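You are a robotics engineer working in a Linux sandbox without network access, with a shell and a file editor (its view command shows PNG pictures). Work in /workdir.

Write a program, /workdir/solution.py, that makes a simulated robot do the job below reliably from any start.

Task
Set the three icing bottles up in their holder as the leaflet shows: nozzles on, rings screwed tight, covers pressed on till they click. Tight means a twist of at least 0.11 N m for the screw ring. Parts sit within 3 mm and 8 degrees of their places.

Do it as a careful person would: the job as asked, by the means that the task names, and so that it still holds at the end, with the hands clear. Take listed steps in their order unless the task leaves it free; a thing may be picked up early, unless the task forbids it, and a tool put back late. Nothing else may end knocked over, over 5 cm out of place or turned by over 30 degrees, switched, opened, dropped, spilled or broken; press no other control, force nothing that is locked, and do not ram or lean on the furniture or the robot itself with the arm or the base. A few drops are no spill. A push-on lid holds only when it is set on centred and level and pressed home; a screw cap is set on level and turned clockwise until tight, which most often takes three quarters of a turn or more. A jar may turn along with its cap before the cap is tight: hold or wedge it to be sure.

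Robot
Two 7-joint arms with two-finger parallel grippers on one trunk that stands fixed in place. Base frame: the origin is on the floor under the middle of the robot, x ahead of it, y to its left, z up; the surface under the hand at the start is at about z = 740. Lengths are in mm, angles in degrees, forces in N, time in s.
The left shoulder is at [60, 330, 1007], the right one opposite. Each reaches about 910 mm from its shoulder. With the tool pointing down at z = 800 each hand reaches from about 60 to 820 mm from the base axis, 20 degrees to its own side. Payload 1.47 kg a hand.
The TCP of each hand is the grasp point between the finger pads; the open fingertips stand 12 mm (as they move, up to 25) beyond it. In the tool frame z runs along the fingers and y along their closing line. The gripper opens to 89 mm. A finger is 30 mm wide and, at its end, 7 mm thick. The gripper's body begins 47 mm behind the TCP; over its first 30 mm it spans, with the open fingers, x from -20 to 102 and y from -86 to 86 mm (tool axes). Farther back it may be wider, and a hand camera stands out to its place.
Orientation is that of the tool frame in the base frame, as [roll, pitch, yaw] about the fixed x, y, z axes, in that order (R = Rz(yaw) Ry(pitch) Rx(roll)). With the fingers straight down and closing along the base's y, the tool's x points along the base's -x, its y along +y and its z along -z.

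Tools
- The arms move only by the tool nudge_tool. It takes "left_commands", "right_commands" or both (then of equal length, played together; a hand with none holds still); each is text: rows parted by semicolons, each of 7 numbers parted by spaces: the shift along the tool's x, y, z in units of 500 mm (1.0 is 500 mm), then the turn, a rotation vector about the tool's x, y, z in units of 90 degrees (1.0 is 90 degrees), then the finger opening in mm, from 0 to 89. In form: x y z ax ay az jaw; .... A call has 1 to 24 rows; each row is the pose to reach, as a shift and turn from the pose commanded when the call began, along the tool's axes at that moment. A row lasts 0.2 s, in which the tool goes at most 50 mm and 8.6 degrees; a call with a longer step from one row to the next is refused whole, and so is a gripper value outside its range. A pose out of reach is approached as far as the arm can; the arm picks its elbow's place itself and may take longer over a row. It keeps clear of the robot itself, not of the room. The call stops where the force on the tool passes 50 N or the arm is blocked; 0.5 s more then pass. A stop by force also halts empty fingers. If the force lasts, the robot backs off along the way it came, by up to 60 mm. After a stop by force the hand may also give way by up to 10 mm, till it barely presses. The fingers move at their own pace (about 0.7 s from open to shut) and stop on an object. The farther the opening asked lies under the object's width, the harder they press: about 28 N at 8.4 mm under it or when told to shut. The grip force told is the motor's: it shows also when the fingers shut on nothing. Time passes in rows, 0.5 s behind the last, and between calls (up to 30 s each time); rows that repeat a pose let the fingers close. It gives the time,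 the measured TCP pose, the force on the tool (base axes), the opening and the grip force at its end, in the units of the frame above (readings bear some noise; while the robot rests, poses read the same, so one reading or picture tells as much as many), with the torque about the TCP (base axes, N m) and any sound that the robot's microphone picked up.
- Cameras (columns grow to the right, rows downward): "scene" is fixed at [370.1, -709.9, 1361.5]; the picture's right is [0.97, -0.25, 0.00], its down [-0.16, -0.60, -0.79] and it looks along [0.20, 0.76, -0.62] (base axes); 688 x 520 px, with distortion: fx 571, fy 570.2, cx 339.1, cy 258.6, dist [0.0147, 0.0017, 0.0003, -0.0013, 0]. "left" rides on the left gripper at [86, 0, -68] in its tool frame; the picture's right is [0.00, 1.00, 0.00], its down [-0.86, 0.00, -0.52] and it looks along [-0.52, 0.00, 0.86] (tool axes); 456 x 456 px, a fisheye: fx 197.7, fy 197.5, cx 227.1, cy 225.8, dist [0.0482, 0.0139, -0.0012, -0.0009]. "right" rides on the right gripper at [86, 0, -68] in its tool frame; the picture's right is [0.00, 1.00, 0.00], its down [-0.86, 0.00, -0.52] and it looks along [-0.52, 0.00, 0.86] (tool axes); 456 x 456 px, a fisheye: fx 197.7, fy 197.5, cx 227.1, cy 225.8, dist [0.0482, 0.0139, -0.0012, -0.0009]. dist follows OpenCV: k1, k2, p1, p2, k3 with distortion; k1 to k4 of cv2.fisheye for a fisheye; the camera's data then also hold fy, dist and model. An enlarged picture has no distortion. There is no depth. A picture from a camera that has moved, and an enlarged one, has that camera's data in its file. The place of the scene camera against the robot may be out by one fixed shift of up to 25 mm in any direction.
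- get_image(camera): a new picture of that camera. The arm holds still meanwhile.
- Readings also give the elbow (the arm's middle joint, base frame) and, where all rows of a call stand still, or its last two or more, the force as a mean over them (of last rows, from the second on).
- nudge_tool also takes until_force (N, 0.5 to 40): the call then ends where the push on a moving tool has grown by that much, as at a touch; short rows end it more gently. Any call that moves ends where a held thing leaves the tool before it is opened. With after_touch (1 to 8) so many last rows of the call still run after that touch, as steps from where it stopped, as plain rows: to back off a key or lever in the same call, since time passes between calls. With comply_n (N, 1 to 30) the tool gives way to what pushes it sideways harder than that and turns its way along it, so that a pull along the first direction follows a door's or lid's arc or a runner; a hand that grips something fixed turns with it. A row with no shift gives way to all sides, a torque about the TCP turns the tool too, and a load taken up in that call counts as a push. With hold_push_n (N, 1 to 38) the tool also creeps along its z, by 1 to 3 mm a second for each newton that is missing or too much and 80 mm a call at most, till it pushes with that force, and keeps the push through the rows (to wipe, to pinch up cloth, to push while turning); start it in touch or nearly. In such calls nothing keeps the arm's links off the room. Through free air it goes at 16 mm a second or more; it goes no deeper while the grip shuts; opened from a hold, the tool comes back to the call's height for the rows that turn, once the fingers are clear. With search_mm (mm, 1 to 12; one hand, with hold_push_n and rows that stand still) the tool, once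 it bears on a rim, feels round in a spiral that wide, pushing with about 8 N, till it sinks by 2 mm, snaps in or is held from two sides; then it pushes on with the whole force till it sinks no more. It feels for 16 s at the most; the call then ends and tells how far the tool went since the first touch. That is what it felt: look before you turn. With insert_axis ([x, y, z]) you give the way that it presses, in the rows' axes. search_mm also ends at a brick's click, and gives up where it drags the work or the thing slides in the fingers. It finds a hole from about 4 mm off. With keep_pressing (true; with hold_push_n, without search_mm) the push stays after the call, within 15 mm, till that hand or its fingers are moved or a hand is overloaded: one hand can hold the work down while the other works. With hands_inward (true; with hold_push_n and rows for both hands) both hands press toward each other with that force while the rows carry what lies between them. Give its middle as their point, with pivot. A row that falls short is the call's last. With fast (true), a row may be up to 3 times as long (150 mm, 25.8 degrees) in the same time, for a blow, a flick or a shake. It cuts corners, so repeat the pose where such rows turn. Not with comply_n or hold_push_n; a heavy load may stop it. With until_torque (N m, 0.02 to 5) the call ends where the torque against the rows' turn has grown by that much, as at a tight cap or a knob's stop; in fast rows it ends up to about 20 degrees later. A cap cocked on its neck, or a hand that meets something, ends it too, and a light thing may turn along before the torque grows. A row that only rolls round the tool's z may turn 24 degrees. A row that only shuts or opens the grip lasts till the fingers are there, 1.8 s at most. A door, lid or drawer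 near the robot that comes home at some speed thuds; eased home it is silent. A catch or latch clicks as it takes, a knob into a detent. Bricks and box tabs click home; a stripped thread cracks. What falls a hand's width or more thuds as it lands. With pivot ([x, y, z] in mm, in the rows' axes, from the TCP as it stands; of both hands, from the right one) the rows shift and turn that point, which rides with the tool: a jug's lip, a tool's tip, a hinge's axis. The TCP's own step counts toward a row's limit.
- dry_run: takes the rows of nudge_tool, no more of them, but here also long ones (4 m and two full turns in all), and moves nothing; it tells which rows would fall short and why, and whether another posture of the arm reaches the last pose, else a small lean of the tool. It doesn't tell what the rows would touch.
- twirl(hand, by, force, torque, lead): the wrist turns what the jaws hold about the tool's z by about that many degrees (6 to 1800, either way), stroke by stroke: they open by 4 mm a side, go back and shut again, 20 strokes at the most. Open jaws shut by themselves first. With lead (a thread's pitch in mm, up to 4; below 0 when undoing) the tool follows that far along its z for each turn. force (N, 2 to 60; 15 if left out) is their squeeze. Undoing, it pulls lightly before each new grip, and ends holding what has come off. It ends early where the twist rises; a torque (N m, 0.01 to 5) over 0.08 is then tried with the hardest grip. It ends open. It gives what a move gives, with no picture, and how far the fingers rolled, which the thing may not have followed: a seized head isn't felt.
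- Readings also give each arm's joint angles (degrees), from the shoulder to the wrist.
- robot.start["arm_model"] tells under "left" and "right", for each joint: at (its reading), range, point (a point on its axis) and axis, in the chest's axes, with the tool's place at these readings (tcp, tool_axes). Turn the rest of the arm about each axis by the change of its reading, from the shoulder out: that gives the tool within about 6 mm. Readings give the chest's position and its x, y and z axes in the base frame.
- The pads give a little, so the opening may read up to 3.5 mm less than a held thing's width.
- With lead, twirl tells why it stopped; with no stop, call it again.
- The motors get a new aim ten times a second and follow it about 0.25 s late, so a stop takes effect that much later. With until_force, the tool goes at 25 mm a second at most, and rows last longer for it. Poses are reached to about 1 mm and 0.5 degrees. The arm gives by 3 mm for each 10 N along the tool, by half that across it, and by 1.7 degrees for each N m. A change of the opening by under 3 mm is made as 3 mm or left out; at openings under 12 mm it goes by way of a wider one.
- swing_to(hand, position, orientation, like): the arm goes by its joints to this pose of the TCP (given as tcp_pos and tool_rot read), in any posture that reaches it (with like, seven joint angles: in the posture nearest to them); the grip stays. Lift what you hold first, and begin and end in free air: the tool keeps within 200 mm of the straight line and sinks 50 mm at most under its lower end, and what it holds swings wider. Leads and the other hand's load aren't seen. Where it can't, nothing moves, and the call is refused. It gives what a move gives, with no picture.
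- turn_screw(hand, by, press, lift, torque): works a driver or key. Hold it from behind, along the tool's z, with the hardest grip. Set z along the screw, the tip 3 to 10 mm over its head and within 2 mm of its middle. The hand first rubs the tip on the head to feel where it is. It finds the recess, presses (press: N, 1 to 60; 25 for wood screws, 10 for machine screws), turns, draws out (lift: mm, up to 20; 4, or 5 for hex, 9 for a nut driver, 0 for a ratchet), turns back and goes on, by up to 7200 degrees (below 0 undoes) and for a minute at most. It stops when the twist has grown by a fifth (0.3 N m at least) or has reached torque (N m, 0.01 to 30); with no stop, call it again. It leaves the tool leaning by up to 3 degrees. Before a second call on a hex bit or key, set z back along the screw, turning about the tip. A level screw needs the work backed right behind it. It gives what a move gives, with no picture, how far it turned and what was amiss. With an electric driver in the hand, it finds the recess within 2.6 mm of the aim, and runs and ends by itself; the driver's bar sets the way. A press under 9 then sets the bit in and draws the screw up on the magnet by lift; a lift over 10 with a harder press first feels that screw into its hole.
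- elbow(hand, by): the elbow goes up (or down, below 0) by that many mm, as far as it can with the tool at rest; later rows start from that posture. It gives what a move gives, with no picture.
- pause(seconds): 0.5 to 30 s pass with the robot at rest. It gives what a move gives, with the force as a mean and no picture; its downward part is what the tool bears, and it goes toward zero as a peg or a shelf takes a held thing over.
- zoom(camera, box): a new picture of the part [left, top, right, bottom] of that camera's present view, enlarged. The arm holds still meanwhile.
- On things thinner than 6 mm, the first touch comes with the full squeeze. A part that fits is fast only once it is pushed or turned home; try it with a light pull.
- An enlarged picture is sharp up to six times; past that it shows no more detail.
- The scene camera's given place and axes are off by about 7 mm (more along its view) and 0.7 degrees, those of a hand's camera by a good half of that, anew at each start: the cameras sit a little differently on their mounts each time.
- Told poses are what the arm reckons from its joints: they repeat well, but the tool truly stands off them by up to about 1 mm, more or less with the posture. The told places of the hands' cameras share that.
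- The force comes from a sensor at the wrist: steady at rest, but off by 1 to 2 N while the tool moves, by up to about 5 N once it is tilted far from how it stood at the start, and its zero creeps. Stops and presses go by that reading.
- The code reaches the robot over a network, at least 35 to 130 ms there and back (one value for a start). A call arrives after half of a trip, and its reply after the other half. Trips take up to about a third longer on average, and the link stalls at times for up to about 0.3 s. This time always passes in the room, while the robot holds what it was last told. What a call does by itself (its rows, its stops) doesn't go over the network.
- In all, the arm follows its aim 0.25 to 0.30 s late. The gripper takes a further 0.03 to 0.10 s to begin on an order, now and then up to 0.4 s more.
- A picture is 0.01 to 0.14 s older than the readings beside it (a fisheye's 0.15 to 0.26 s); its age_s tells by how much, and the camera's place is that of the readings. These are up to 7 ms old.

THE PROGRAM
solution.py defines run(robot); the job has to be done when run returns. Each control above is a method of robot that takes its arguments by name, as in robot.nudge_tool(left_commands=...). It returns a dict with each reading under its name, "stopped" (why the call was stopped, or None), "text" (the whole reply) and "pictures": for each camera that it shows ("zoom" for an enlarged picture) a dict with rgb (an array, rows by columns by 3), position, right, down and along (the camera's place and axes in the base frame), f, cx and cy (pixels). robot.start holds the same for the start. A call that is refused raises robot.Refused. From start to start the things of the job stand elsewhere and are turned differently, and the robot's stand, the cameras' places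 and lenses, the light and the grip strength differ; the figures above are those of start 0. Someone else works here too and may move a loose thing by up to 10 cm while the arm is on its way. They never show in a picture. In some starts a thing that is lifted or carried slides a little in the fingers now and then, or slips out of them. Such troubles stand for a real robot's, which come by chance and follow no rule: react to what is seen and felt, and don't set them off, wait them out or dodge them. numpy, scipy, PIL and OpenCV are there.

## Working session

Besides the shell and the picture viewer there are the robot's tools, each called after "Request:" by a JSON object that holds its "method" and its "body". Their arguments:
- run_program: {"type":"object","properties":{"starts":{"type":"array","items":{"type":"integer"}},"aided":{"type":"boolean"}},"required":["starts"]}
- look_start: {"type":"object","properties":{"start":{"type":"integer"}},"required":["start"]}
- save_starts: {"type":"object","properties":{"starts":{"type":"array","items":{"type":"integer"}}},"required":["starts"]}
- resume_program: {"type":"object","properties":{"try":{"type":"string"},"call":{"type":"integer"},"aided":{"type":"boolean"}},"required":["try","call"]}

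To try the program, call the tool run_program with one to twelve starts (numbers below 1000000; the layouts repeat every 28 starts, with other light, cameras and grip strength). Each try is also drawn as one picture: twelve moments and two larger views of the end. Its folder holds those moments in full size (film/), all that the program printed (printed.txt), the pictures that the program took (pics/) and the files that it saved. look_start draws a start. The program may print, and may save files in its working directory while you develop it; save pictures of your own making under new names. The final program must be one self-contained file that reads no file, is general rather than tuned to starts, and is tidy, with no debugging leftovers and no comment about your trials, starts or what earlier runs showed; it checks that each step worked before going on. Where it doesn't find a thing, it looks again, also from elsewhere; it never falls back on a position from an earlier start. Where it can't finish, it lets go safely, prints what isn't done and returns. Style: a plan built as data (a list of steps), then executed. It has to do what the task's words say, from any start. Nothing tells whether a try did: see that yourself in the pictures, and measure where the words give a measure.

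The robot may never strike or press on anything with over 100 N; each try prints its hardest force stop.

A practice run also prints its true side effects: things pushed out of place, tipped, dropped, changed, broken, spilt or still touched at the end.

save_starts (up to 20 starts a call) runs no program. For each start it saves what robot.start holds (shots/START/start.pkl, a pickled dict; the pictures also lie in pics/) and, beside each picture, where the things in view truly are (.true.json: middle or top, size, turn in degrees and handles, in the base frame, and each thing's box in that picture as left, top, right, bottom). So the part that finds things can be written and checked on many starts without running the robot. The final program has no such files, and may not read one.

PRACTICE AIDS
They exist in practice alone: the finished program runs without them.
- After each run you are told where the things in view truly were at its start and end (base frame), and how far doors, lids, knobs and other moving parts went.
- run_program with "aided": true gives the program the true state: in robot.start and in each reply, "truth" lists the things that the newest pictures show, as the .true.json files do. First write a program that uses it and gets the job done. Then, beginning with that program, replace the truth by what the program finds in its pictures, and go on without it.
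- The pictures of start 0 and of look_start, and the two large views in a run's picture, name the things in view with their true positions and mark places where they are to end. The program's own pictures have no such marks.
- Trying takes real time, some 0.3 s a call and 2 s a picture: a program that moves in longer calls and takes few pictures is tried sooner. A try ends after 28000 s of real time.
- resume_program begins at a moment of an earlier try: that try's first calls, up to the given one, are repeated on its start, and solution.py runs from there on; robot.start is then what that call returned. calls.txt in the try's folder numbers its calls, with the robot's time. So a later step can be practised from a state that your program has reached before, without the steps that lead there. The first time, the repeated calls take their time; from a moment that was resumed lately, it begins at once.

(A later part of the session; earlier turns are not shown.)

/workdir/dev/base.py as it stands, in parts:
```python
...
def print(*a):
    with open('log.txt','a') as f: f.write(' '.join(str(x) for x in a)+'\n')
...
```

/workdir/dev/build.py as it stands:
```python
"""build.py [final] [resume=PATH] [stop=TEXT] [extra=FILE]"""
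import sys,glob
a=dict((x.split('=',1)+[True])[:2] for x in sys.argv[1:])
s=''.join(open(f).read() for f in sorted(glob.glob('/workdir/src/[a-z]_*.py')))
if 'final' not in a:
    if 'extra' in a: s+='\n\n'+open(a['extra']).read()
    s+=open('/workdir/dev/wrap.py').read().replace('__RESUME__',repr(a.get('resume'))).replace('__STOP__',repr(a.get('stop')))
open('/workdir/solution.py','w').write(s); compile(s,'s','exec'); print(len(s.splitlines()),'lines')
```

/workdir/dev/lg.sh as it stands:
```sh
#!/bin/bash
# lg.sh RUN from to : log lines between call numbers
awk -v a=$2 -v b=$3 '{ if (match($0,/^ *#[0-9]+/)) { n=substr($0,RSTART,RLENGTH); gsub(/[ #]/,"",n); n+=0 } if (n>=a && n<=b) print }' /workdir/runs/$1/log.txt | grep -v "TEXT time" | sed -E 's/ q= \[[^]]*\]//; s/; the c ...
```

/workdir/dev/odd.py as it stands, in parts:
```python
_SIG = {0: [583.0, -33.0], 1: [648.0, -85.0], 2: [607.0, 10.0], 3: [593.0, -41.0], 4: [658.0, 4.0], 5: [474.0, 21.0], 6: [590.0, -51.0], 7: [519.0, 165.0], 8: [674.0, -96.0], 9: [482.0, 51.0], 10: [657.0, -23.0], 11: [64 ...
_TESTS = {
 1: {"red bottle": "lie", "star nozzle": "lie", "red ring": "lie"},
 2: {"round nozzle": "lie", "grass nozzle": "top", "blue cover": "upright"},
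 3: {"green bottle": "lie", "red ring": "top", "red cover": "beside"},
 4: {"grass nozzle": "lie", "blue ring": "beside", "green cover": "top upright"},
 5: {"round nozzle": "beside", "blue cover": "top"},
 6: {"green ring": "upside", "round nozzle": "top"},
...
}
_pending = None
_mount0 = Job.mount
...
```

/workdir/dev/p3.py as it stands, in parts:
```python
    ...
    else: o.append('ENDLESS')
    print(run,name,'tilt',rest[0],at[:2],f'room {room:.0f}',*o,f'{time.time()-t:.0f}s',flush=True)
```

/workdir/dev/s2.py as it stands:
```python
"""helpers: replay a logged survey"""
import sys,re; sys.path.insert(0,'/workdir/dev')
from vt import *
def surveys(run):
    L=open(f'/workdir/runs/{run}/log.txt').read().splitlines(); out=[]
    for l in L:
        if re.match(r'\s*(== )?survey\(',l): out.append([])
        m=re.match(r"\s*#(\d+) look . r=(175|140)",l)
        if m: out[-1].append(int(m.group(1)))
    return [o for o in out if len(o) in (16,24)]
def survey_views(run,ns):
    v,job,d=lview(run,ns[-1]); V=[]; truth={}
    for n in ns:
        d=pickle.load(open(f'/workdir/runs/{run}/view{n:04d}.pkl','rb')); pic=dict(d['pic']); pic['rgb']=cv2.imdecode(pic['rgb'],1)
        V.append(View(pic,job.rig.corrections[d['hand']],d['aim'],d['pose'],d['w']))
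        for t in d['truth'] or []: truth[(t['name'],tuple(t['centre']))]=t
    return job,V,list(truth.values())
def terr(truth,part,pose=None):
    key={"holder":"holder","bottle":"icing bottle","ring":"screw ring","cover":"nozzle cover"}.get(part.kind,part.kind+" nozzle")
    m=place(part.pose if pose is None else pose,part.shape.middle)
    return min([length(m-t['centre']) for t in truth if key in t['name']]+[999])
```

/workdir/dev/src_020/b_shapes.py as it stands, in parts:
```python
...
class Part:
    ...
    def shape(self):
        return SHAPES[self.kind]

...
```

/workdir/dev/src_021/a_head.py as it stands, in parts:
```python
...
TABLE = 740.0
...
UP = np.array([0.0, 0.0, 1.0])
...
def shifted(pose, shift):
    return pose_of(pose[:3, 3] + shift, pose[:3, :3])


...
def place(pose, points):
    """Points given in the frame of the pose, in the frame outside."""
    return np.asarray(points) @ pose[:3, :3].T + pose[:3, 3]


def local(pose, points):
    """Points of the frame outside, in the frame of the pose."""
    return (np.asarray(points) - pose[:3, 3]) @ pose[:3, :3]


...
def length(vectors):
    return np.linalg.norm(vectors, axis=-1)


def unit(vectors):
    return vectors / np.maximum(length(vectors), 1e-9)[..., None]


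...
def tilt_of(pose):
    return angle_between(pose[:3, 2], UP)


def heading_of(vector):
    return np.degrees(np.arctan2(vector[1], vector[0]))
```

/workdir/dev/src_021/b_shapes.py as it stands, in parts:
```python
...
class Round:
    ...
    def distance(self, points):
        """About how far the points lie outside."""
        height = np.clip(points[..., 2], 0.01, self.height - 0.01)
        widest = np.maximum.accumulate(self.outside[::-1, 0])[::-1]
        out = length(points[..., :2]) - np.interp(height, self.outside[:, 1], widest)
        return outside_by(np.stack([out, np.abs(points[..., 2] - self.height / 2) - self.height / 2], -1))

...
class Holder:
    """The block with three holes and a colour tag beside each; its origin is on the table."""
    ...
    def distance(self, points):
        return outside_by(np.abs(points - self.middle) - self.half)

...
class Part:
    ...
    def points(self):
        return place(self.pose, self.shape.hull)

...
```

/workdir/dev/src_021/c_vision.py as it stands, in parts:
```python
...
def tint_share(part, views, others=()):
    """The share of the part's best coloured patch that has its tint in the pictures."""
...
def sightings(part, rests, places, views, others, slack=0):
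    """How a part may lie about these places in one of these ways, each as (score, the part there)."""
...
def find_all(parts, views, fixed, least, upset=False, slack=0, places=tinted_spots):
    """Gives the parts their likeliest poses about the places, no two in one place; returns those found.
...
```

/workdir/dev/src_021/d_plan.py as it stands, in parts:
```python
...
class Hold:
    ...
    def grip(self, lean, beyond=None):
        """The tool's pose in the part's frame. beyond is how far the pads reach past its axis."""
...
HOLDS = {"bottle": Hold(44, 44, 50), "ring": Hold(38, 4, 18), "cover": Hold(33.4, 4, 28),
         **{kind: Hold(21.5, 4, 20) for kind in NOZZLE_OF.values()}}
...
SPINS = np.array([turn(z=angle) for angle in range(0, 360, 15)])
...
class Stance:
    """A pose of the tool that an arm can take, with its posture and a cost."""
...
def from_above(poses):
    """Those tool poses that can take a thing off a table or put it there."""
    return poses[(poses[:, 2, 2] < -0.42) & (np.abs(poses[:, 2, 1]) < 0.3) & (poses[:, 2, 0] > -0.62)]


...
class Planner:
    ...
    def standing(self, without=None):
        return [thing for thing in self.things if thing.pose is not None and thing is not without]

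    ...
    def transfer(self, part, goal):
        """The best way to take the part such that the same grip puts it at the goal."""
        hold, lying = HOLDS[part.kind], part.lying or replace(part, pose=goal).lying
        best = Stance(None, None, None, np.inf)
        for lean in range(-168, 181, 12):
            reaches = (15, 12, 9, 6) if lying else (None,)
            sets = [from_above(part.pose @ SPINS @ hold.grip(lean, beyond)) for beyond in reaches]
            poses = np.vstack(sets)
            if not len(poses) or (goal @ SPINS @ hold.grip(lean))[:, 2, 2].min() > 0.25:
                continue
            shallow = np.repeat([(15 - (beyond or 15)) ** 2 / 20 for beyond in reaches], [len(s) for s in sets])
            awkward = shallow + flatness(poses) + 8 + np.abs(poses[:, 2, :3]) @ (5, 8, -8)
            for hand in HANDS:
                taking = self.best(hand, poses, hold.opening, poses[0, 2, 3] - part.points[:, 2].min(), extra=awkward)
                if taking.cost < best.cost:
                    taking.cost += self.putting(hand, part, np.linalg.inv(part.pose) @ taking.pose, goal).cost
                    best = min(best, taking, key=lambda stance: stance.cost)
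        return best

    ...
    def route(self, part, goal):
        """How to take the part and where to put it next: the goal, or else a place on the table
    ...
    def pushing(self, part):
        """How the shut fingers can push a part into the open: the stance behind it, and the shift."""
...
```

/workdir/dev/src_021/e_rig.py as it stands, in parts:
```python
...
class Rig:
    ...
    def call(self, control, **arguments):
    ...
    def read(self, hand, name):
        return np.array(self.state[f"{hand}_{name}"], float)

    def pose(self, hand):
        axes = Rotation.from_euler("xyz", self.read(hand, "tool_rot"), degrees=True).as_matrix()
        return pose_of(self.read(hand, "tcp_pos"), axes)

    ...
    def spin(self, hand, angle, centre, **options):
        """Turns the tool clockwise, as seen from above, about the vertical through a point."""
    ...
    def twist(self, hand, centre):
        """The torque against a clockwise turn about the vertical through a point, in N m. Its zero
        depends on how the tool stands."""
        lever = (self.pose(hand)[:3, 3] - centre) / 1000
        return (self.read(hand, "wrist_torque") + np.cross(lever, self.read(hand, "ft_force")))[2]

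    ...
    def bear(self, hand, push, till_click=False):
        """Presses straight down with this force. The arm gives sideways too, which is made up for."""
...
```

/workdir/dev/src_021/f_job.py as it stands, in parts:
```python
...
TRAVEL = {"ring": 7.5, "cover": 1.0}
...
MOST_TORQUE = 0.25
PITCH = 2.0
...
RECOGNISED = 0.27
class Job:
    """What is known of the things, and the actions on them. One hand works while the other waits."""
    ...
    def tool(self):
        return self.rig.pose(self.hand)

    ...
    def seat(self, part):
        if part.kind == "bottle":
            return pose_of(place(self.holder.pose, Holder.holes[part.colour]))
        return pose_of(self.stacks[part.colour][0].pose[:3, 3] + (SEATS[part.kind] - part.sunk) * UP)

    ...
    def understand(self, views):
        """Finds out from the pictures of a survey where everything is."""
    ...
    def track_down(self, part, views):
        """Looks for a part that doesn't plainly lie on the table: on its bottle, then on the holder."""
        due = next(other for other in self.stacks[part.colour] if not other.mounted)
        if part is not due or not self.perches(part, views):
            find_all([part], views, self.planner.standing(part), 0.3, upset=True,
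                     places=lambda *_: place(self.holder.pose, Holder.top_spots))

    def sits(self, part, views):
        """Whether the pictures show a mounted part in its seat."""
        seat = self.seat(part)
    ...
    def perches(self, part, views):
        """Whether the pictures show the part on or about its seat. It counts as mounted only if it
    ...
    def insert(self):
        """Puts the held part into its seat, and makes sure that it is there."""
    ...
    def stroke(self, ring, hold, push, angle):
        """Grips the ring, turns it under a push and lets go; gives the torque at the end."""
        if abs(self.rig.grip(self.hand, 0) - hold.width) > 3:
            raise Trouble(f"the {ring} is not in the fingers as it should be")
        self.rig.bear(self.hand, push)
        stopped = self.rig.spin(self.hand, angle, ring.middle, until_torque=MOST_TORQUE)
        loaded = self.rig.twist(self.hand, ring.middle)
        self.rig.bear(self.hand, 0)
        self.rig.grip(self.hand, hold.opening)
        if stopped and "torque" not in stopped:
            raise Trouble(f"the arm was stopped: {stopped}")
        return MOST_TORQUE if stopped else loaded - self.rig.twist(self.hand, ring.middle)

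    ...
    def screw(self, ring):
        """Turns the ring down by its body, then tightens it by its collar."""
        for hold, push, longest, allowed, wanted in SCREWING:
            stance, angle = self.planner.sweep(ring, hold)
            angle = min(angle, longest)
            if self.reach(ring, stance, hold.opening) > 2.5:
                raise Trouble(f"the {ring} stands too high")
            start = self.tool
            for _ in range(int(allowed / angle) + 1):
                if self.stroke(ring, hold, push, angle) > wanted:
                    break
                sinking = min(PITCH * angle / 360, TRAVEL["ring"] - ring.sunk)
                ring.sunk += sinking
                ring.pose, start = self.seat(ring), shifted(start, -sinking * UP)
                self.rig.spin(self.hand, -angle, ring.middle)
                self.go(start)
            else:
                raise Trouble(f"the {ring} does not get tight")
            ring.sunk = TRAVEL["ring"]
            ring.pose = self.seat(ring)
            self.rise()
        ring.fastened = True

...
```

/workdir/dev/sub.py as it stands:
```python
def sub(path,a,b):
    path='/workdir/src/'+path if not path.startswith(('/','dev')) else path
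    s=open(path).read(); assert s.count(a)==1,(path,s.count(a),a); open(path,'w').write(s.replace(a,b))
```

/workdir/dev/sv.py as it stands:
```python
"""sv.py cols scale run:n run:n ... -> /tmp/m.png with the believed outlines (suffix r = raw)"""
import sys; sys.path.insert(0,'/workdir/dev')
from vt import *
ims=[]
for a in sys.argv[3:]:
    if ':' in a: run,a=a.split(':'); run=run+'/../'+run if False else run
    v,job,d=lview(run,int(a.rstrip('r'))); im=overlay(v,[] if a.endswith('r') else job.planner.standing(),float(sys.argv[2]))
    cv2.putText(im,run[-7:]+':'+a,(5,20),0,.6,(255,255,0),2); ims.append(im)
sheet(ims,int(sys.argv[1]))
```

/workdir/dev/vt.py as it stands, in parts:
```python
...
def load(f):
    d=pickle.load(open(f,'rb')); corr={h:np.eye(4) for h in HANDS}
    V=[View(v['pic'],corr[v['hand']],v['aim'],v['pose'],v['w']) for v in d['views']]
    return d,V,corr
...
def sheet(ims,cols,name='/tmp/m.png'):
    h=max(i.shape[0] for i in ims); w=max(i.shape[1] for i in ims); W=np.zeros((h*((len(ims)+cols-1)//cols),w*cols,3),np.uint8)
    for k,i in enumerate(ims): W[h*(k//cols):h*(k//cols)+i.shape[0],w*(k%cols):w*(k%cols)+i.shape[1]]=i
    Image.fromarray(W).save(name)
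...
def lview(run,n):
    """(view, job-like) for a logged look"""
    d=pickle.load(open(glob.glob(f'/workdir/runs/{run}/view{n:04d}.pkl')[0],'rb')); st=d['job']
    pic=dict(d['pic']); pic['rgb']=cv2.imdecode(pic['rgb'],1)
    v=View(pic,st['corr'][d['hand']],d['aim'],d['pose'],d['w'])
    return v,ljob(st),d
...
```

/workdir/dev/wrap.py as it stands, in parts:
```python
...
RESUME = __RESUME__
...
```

```bash
cd /workdir && grep "look . r=140" runs/021_start58/log.txt | sed -n '17,24p' | awk '{print $1}' | tr -d '#' | tr '\n' ' '; grep "look . r=140" runs/021_start62/log.txt | sed -n '1,8p' | awk '{print $1}' | tr -d '#' | tr '\n' ' '; A=$(grep "look . r=140" runs/021_start58/log.txt | awk '{print $1}' | tr -d '#' | awk '$1>228 && $1<=261' | sed 's/$/r/' | tr '\n' ' '); echo $A; python3 dev/sv.py 4 1 021_start58:$A
```

```text
232 236 240 244 249 253 257 261 100 104 108 112 117 121 125 129 232r 236r 240r 244r 249r 253r 257r 261r
```

View /tmp/m.png

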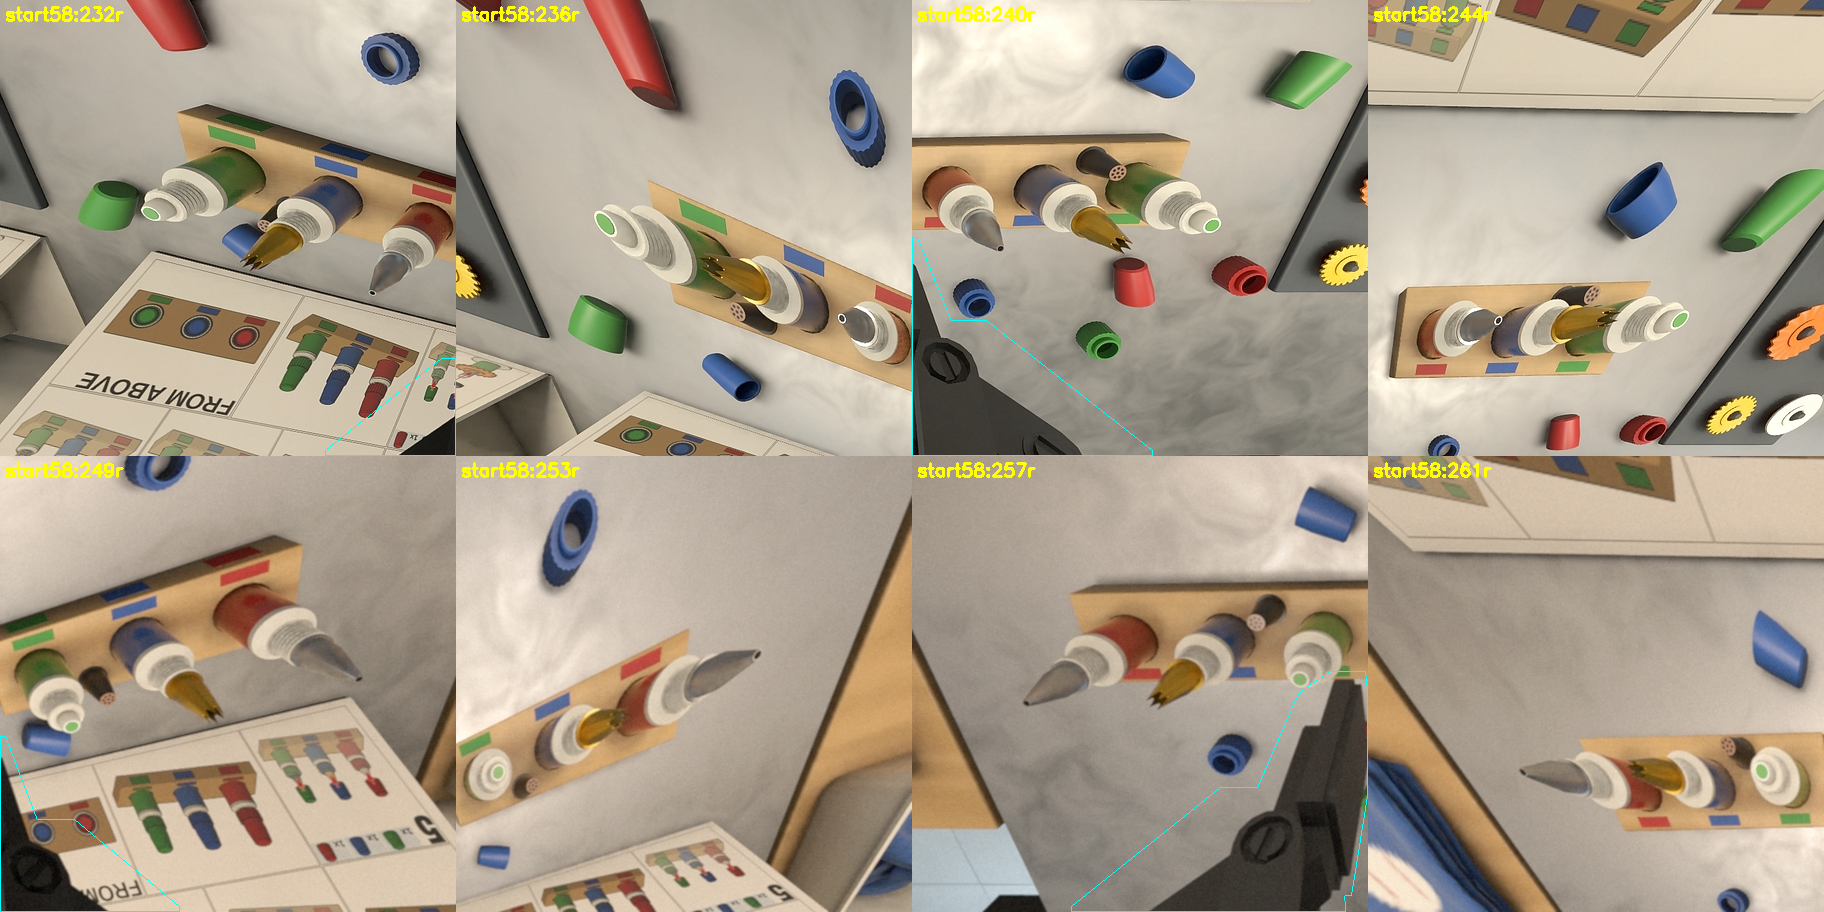

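```bash
cd /workdir && cat > dev/s5.py <<'EOF'
"""s5.py i n GLOB: holder-top search without tint; best offers"""
import sys; sys.path.insert(0,'/workdir/dev')
from s2 import *
runs=sorted(r.split('/')[-1] for g in sys.argv[3].split(',') for r in glob.glob('/workdir/runs/'+g))[int(sys.argv[1])::int(sys.argv[2])]
Job.track_down=lambda *a:None
for run in runs:
    for k,ns in enumerate(surveys(run)):
        if k<1 or k>5: continue
        job,V,truth=survey_views(run,ns)
        try: job.understand(V)
        except Trouble as e: continue
        cand=[p for st in job.stacks.values() for p in [next((p for p in st if not p.mounted),None)] if p is not None]
        cand=[p for p in cand if p.pose is None] or cand[:1]
        for p in cand:
            others=job.planner.standing(p); t=time.time()
            f=sightings(replace(p,tint=None),p.shape.rests,place(job.holder.pose,Holder.top_spots),V,others)
            f=[(s,tr) for s,tr in f if all(o.shape.distance(local(o.pose,tr.middle))>5 for o in others)]
            f.sort(key=lambda x:-x[0])
            print(run,k,p,p.pose is None,[(round(float(s),2),round(float(tint_share(replace(tr,tint=p.tint),V,others)),2),round(terr(truth,tr)),round(tilt_of(tr.pose))) for s,tr in f[:3]],f'{time.time()-t:.0f}s',flush=True)
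EOF
export OMP_NUM_THREADS=1; (timeout 570 python3 dev/s5.py 0 2 '021_start*' > /tmp/s3a.txt 2>&1 &) ; timeout 570 python3 dev/s5.py 1 2 '021_start*' > /tmp/s3b.txt 2>&1; cat /tmp/s3a.txt /tmp/s3b.txt
```

```text
021_start57 1 red bottle False [(0.1, 0.0, 254, 90), (0.09, 0.0, 249, 0), (0.09, 0.0, 202, 0)] 51s
021_start57 2 red ring False [(0.14, 0.28, 148, 90), (0.13, 0.0, 119, 90), (0.13, 0.0, 108, 90)] 33s
021_start57 3 red ring False [(0.13, 0.35, 127, 90), (0.12, 0.0, 120, 90), (0.12, 0.0, 126, 90)] 35s
021_start59 1 round nozzle False [(0.19, 0.0, 84, 104), (0.18, 0.0, 85, 104), (0.16, 0.01, 131, 104)] 22s
021_start59 2 red ring True [(0.44, 0.9, 1, 0), (0.23, 0.94, 3, 180), (0.18, 0.66, 6, 90)] 40s
021_start59 3 red cover False [(0.13, 0.0, 128, 96), (0.11, 0.0, 112, 96), (0.11, 0.0, 112, 96)] 46s
021_start61 1 round nozzle False [(0.18, 0.03, 189, 104), (0.1, 0.01, 139, 104), (0.09, 0.0, 139, 104)] 19s
021_start61 2 blue cover True [(0.44, 0.97, 2, 96), (0.44, 0.97, 2, 96), (0.13, 0.83, 6, 0)] 34s
021_start63 1 red ring False [(0.21, 0.0, 217, 90), (0.18, 0.0, 163, 90), (0.18, 0.0, 161, 90)] 30s
021_start63 2 red cover False [(0.14, 0.0, 205, 96), (0.13, 0.01, 176, 96), (0.13, 0.01, 176, 96)] 36s
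021_start54 1 green cover False [(0.14, 0.0, 130, 96), (0.13, 0.0, 89, 96), (0.12, 0.1, 128, 96)] 35s
021_start58 1 red bottle False [(0.1, 0.01, 93, 90), (0.09, 0.0, 126, 90), (0.09, 0.0, 125, 90)] 52s
021_start58 2 round nozzle False [(0.15, 0.0, 119, 104), (0.11, 0.0, 159, 104), (0.11, 0.0, 218, 104)] 23s
021_start58 3 grass nozzle True [(0.47, 0.23, 1, 0), (0.47, 0.23, 1, 0), (0.12, 0.0, 92, 0)] 22s
021_start58 4 red ring False [(0.14, 0.0, 115, 90), (0.13, 0.0, 109, 90), (0.13, 0.0, 167, 90)] 40s
021_start58 5 grass nozzle True [(0.43, 0.23, 1, 0), (0.43, 0.23, 1, 0), (0.14, 0.15, 9, 101)] 23s
021_start60 1 red ring False [(0.13, 0.0, 141, 90), (0.13, 0.0, 82, 90), (0.12, 0.0, 67, 90)] 38s
021_start60 2 red cover False [(0.09, 0.0, 154, 180), (0.09, 0.0, 137, 180), (0.09, 0.07, 174, 180)] 40s
021_start60 3 green cover True [(0.57, 0.84, 0, 0), (0.57, 0.85, 0, 0), (0.23, 0.85, 2, 180)] 40s
021_start60 4 green cover False [(0.4, 0.87, 1, 0), (0.4, 0.87, 1, 0), (0.14, 0.9, 1, 180)] 40s
021_start60 5 green cover False [(0.3, 0.8, 0, 0), (0.3, 0.8, 0, 0), (0.15, 0.02, 51, 0)] 39s
```

```bash
cd /workdir && cat > /tmp/e4.py <<'EOF'
import sys; sys.path.insert(0,'/workdir/dev')
from sub import sub
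sub('f_job.py','''        """Looks for a part that doesn't plainly lie on the table: on its bottle, then on the holder."""
        due = next(other for other in self.stacks[part.colour] if not other.mounted)
        if part is not due or not self.perches(part, views):
            find_all([part], views, self.planner.standing(part), 0.3, upset=True,
                     places=lambda *_: place(self.holder.pose, Holder.top_spots))
''','''        """Looks for a part that doesn't plainly lie on the table: on its bottle, then on the holder.
        There it goes by outline alone, since metal mirrors the wood."""
        due = next(other for other in self.stacks[part.colour] if not other.mounted)
        if part is not due or not self.perches(part, views):
            for found in find_all([replace(part, tint=None)], views, self.planner.standing(part), RECOGNISED,
                                  upset=True, places=lambda *_: place(self.holder.pose, Holder.top_spots)):
                part.pose = found.pose
''')
sub('d_plan.py','''            sets = [from_above(part.pose @ SPINS @ hold.grip(lean, beyond)) for beyond in reaches]
''','''            sets = [part.pose @ SPINS @ hold.grip(lean, beyond) for beyond in reaches]
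            sets = [from_above(poses) for poses in sets] if part.points[:, 2].min() < TABLE + 20 else sets
''')
sub('f_job.py','''        self.rig.bear(self.hand, push)
        stopped = self.rig.spin(self.hand, angle, ring.middle, until_torque=MOST_TORQUE)
        loaded = self.rig.twist(self.hand, ring.middle)
''','''        self.rig.bear(self.hand, push)
        limit = self.rig.twist(self.hand, ring.middle) + MOST_TORQUE
        stopped = self.rig.spin(self.hand, angle, ring.middle, until_torque=MOST_TORQUE)
        loaded = limit if stopped else self.rig.twist(self.hand, ring.middle)
''')
sub('f_job.py','''        return MOST_TORQUE if stopped else loaded - self.rig.twist(self.hand, ring.middle)''','''        return loaded - self.rig.twist(self.hand, ring.middle)''')
sub('f_job.py','''                sinking = min(PITCH * angle / 360, TRAVEL["ring"] - ring.sunk)
                ring.sunk += sinking
                ring.pose, start = self.seat(ring), shifted(start, -sinking * UP)
                self.rig.spin(self.hand, -angle, ring.middle)
''','''                done = (heading_of(start[:3, 1]) - heading_of(self.tool[:3, 1]) + 10) % 360 - 10
                sinking = min(PITCH * done / 360, TRAVEL["ring"] - ring.sunk)
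                ring.sunk += sinking
                ring.pose, start = self.seat(ring), shifted(start, -sinking * UP)
                self.rig.spin(self.hand, -done, ring.middle)
''')
EOF
python3 /tmp/e4.py; cat > /tmp/t8.py <<'EOF'
import sys; sys.path.insert(0,'/workdir/dev')
from s2 import *
for run,k,name in [('021_start60',3,'green cover'),('021_start58',3,'grass nozzle'),('021_start62',1,'round nozzle'),('020_start27',2,'red cover')]:
    job,V,truth=survey_views(run,surveys(run)[k]); job.understand(V); p=next(p for p in job.planner.things if str(p)==name)
    print(run,p.pose is not None and (local(job.holder.pose,p.middle).round(),tilt_of(p.pose),terr(truth,p)),p.mounted)
    if p.pose is None: continue
    t=time.time(); seat=job.seat(p); r=job.planner.route(p,seat)
    print('  ',r and (r[0].hand,round(r[0].cost),round(180-tilt_of(r[0].pose)),r[1] is seat),round(time.time()-t))
    try: st,sh=job.planner.pushing(p); print('   push',st.hand,round(st.cost),round(180-tilt_of(st.pose)),(sh@job.holder.pose[:3,:3]).round())
    except Trouble as e: print('  ',e)
EOF
OMP_NUM_THREADS=1 python3 /tmp/t8.py
```

```text
021_start60 (array([-43., -31.,  51.]), np.float64(0.0), np.float64(0.45968155814079326)) False
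   None 3
   no arm can bring the green cover to its place
021_start58 (array([41., 27., 46.]), np.float64(0.0), np.float64(1.1251896278027482)) False
   ('right', 21, 0, True) 1
   push right 12 0 [  -2. -125.    0.]
021_start62 (array([42., 25., 48.]), np.float64(0.0), np.float64(0.18268709564587557)) False
   ('right', 17, 0, True) 1
   push right 11 0 [   5. -165.    0.]
020_start27 (array([-83.,  -9., 126.]), np.float64(12.705646436332177), np.float64(0.8828884699176792)) False
   ('right', 10, 1, True) 3
   push right 13 36 [ 3. 65.  0.]
```

```bash
cd /workdir && cat > /tmp/e5.py <<'EOF'
import sys; sys.path.insert(0,'/workdir/dev')
from sub import sub
sub('d_plan.py','''        hold, lying = HOLDS[part.kind], part.lying or replace(part, pose=goal).lying
        best = Stance(None, None, None, np.inf)
        for lean in range(-168, 181, 12):
            reaches = (15, 12, 9, 6) if lying else (None,)
            sets = [part.pose @ SPINS @ hold.grip(lean, beyond) for beyond in reaches]
            sets = [from_above(poses) for poses in sets] if part.points[:, 2].min() < TABLE + 20 else sets
''','''        hold, raised = HOLDS[part.kind], part.points[:, 2].min() > TABLE + 20
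        reaches = (15, 12, 9, 6) if raised or part.lying or replace(part, pose=goal).lying else (None,)
        best = Stance(None, None, None, np.inf)
        for lean in range(-168, 181, 12):
            sets = [part.pose @ SPINS @ hold.grip(lean, beyond) for beyond in reaches]
            sets = sets if raised else [from_above(poses) for poses in sets]
''')
EOF
python3 /tmp/e5.py; OMP_NUM_THREADS=1 python3 /tmp/t8.py; grep -n "ODD\|lay_down\|-> route\|take(green cover" runs/021_start60/log.txt | tail -22 | head -12; dev/lg.sh 021_start60 515 524 200
```

```text
021_start60 (array([-43., -31.,  51.]), np.float64(0.0), np.float64(0.45968155814079326)) False
   ('right', 24, 24, True) 4
   no arm can bring the green cover to its place
021_start58 (array([41., 27., 46.]), np.float64(0.0), np.float64(1.1251896278027482)) False
   ('right', 20, 0, True) 3
   push right 12 0 [  -2. -125.    0.]
021_start62 (array([42., 25., 48.]), np.float64(0.0), np.float64(0.18268709564587557)) False
   ('right', 17, 0, True) 3
   push right 11 0 [   5. -165.    0.]
020_start27 (array([-83.,  -9., 126.]), np.float64(12.705646436332177), np.float64(0.8828884699176792)) False
   ('right', 10, 1, True) 5
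   push right 13 36 [ 3. 65.  0.]
128:  -> route(green bottle) left cost=7 lean=24 direct=True
164:  -> route(round nozzle) left cost=9 lean=12 direct=True
199:  -> route(star nozzle) left cost=7 lean=0 direct=True
235:  ODD grass nozzle lie
252:  lay_down() 
324:  -> route(grass nozzle) right cost=17 lean=5 direct=True
363:  -> route(red ring) right cost=9 lean=12 direct=True
477:  ODD blue ring beside
549:  -> route(blue ring) right cost=8 lean=12 direct=True
666:  -> route(green ring) right cost=8 lean=12 direct=True
786:  -> route(red cover) right cost=11 lean=0 direct=True
828:  -> route(blue cover) right cost=12 lean=12 direct=True
      #515 816.9 nudge r n=24 d=[-24.2,113.6,-130.8] a=[-2.8,-20.6,83.0] j=0  p= [622.1,-67.0,918.0] [140.5,13.0,77.6] F= [0.1,0.1,0.4] T= [0.06,0.09,0.03] w= 33.5 26.7  
      #516 822.2 nudge r n=23 d=[102.3,-3.9,-46.4] a=[-13.4,39.9,89.2] j=0  p= [613.7,44.2,927.9] [175.0,-71.8,4.7] F= [0.5,-0.2,0.6] T= [0.08,0.2,0.11] w= 33.5 26.9  
      -> arm_clear(green cover) True
      #517 823.4 nudge r n=3 d=[-107.6,-3.5,34.9] a=[-0.0,0.1,0.2] j=0  p= [613.0,44.9,814.3] [176.5,-72.0,3.3] F= [0.4,-0.2,1.0] T= [0.08,0.24,0.11] w= 33.5 27.3  
    #518 look r r=47 px=0.22 age=0.233
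    -> refit_held() sup=0.59 moved=[0.7,-0.6,1.0] tool=[1.2,0.7,0.3] turn=[0.0,0.3,0.0] err=[1.9,0.2,1.5] ttilt=0
      #519 824.5 nudge r n=1 d=[-0.6,-0.3,-0.1] a=[-0.1,-0.4,-0.3] j=0  p= [613.1,45.0,813.6] [175.5,-71.3,4.2] F= [0.4,-0.3,0.6] T= [0.08,0.2,0.11] w= 33.5 26.7  
      #520 827.2 nudge r n=10 d=[-22.7,-0.8,7.3] a=[0.0,0.3,0.0] j=0 {'until_force': 4} p= [613.0,45.2,795.3] [175.2,-72.0,4.4] F= [0.7,-0.1,1.4] T= [0.08,0.2,0.09] w= 33.5 26.7 STOP row 10 (right han
    -> lower(20) gap 1.6
    release() 
      #521 828.2 nudge r n=1 d=[0.0,0.0,0.0] a=[0.0,0.0,0.0] j=47  p= [612.9,45.2,795.2] [175.2,-72.0,4.4] F= [0.5,-0.2,0.5] T= [0.07,0.18,0.09] w= 47.6 0.1  
      #522 829.9 nudge r n=5 d=[179.1,4.9,-58.0] a=[0.0,0.0,0.0] j=47  p= [613.3,45.3,983.8] [175.3,-71.9,4.4] F= [0.6,-0.1,0.8] T= [0.07,0.21,0.08] w= 47.6 0.1  
    #523 look r r=87 px=0.44 age=0.24
    -> refind(green cover) like=0.54 moved=[2.0,0.4,0.0] err=[3.6,-0.1,-0.1] ttilt=0
== take_stock() [call 523,t=830]
  let_go() 
  survey() 
    #524 836.0 swing r to=[438.9,-166.7,1030.0] like=[23,-13,0,120,0,73,-137]  p= [438.5,-166.8,1030.3] [179.7,0.1,159.9] F= [0.4,-0.4,0.3] T= [0.07,0.07,0.0] w= 47.6 0.1  
```

```bash
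cd /workdir && python3 dev/lint.py | grep -v "unused local"; awk 'length>120{print FILENAME": "FNR}' src/*.py; cat > /tmp/t9.py <<'EOF'
import sys; sys.path.insert(0,'/workdir/dev')
from s2 import *
# rectified leaflet for each layout, from the survey pictures
runs={}
for r in sorted(glob.glob('/workdir/runs/0[12][0189]_start*')):
    r=r.split('/')[-1]
    if r[:3] in('018','019','020','021'): runs.setdefault(int(r.split('start')[1])%28,r)
print(sorted(runs))
ims=[]
for k in sorted(runs):
    run=runs[k]; ns=surveys(run)[0]; v,job,d=lview(run,ns[2]); v2,_,_=lview(run,ns[10])
    a=cv2.resize(cv2.rotate(v.rgb,cv2.ROTATE_180),(300,300),interpolation=cv2.INTER_AREA); ims.append(a)
sheet(ims,7)
EOF
OMP_NUM_THREADS=1 python3 /tmp/t9.py; ls shots/3/pics; python3 -c "
import json;d=json.load(open('/workdir/shots/3/pics/000_scene.true.json'));print(d.keys());print([t['name'] for t in d['things']])"
```

```text
unused def run
unused global run
[0, 1, 2, 3, 4, 5, 6, 7, 8, 9, 10, 11, 12, 13, 14, 15, 16, 17, 18, 19, 20, 21, 22, 23, 24, 25, 26, 27]
000_left.json
000_left.png
000_left.true.json
000_right.json
000_right.png
000_right.true.json
000_scene.json
000_scene.png
000_scene.true.json
dict_keys(['time_s', 'things'])
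['bottle holder', 'icing bottle', 'round nozzle', 'icing bottle', 'star nozzle', 'icing bottle', 'grass nozzle', 'screw ring', 'nozzle cover', 'screw ring', 'nozzle cover', 'screw ring', 'nozzle cover', 'stitch wheel', 'wavy wheel', 'edge wheel']
```

View /tmp/m.png

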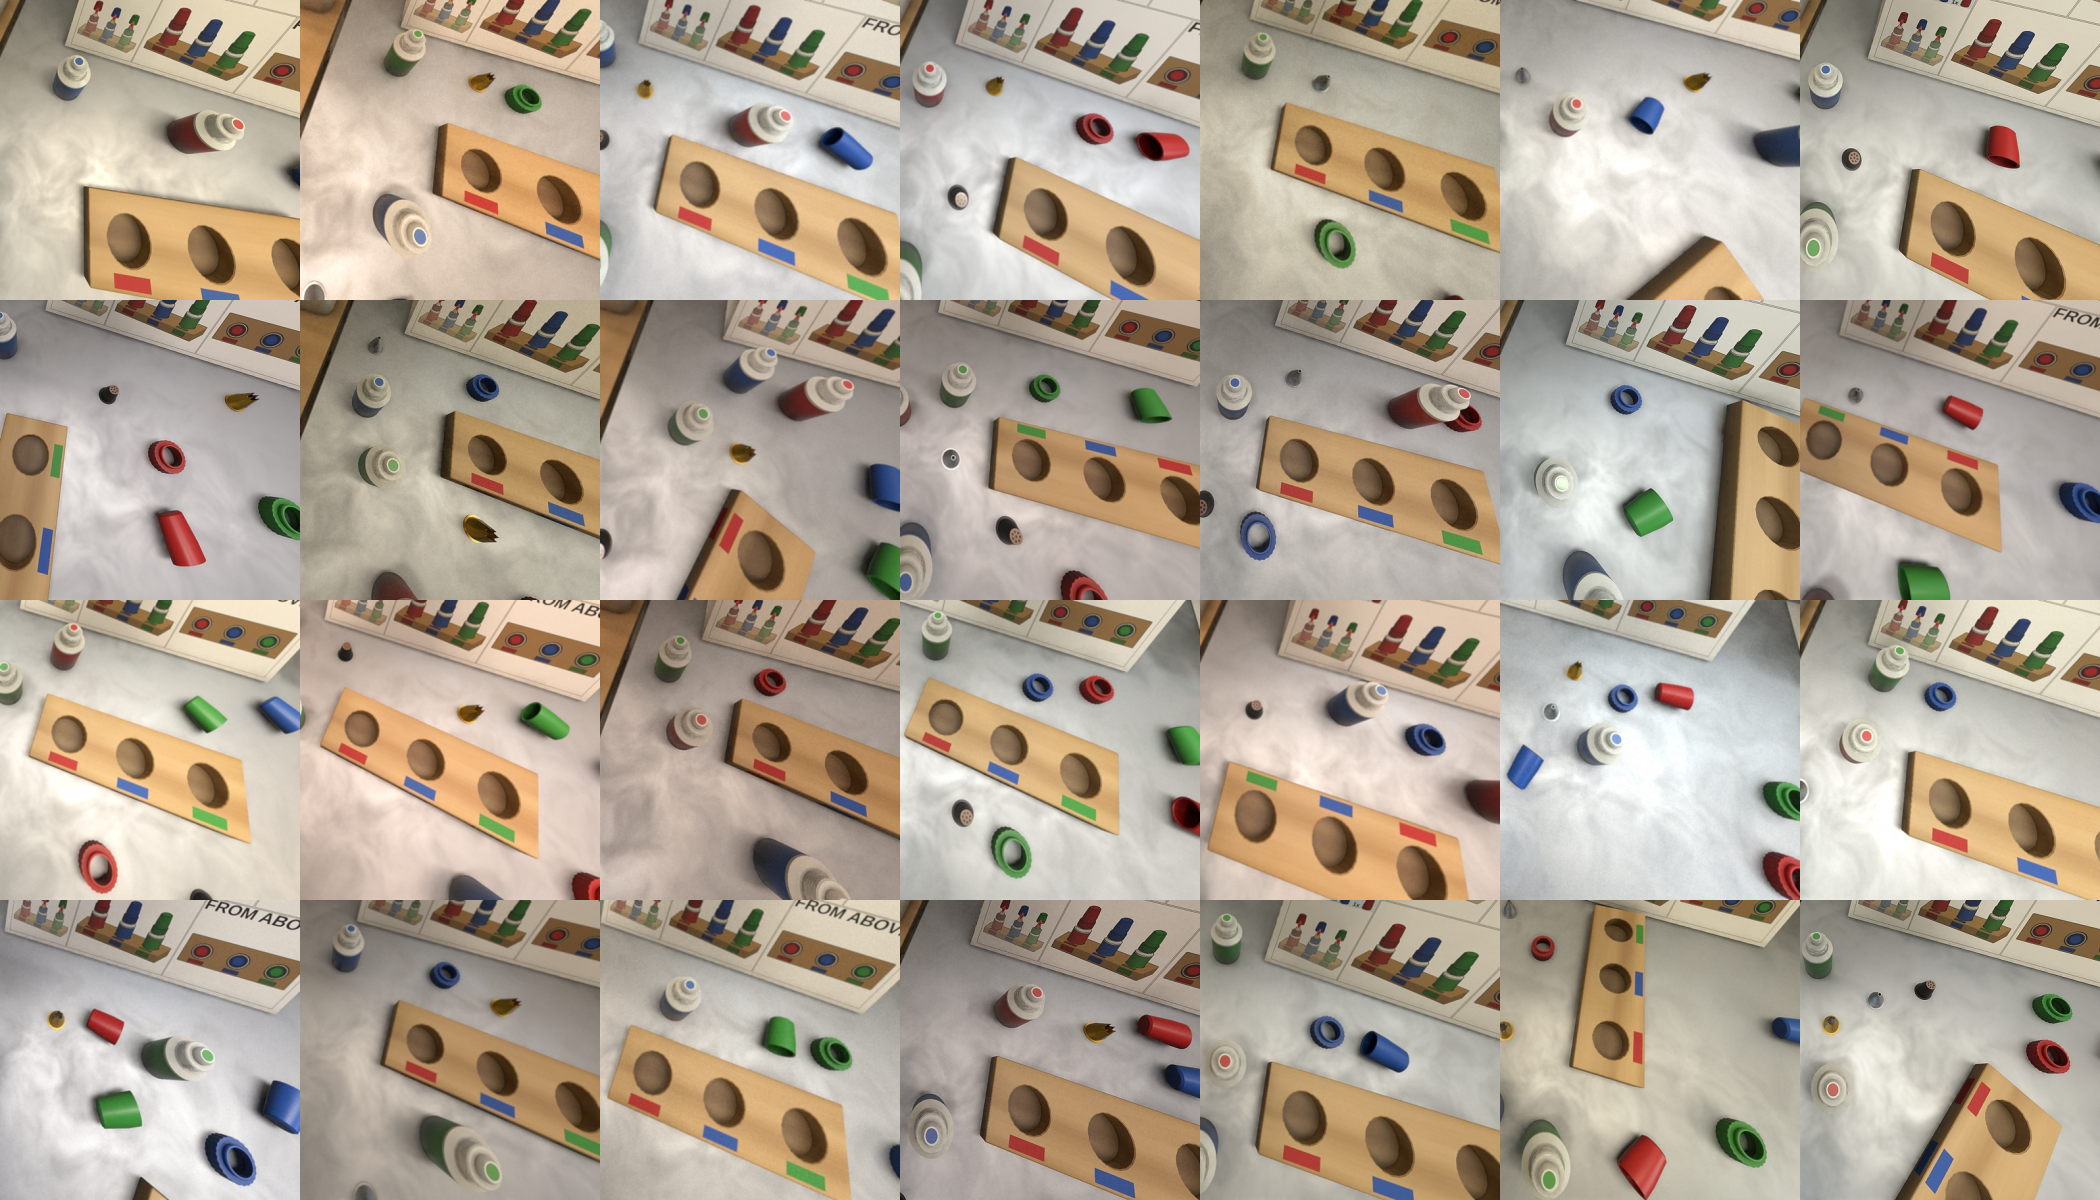

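```bash
cd /workdir && cat > dev/leaf.py <<'EOF'
_survey0 = Job.survey
def _leaf_survey(self):
    if not self.surveys and not RESUME:
        hand = "left"; lens, camera = self.rig.lenses[hand], self.rig.pose(hand) @ self.rig.mounts[hand]
        ray = local(camera, np.array([930.0, 0, 920])); a = np.arctan2(length(ray[:2]), ray[2]); a *= 1 + sum(k * a ** (2 * i + 2) for i, k in enumerate(lens["dist"]))
        c = np.clip(lens["f"] * a * unit(ray[:2]) + (lens["cx"], lens["cy"]), 75, 456 - 75)
        pic = self.rig.call("zoom", camera=hand, box=[int(v) for v in (*c - 75, *c + 75)])["pictures"]["zoom"]
        cv2.imwrite("leaflet_view.png", pic["rgb"][..., ::-1])
    _survey0(self)
Job.survey = _leaf_survey
EOF
python3 - <<'EOF'
import re
s=open('/workdir/dev/odd.py').read()
a=s.index('_TESTS = {'); b=s.index('_pending = None')
s=s[:a]+'''_TESTS = {
 2: {"grass nozzle": "top", "blue cover": "upright"},
 4: {"star nozzle": "top", "green cover": "top upright"},
 6: {"round nozzle": "top", "blue ring": "top"},
}
'''+s[b:]
open('/workdir/dev/odd2.py','w').write(s+open('/workdir/dev/leaf.py').read())
EOF
python3 dev/build.py extra=dev/odd2.py && rm -rf dev/src_022 && cp -r src dev/src_022
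```

```text
1928 lines
```

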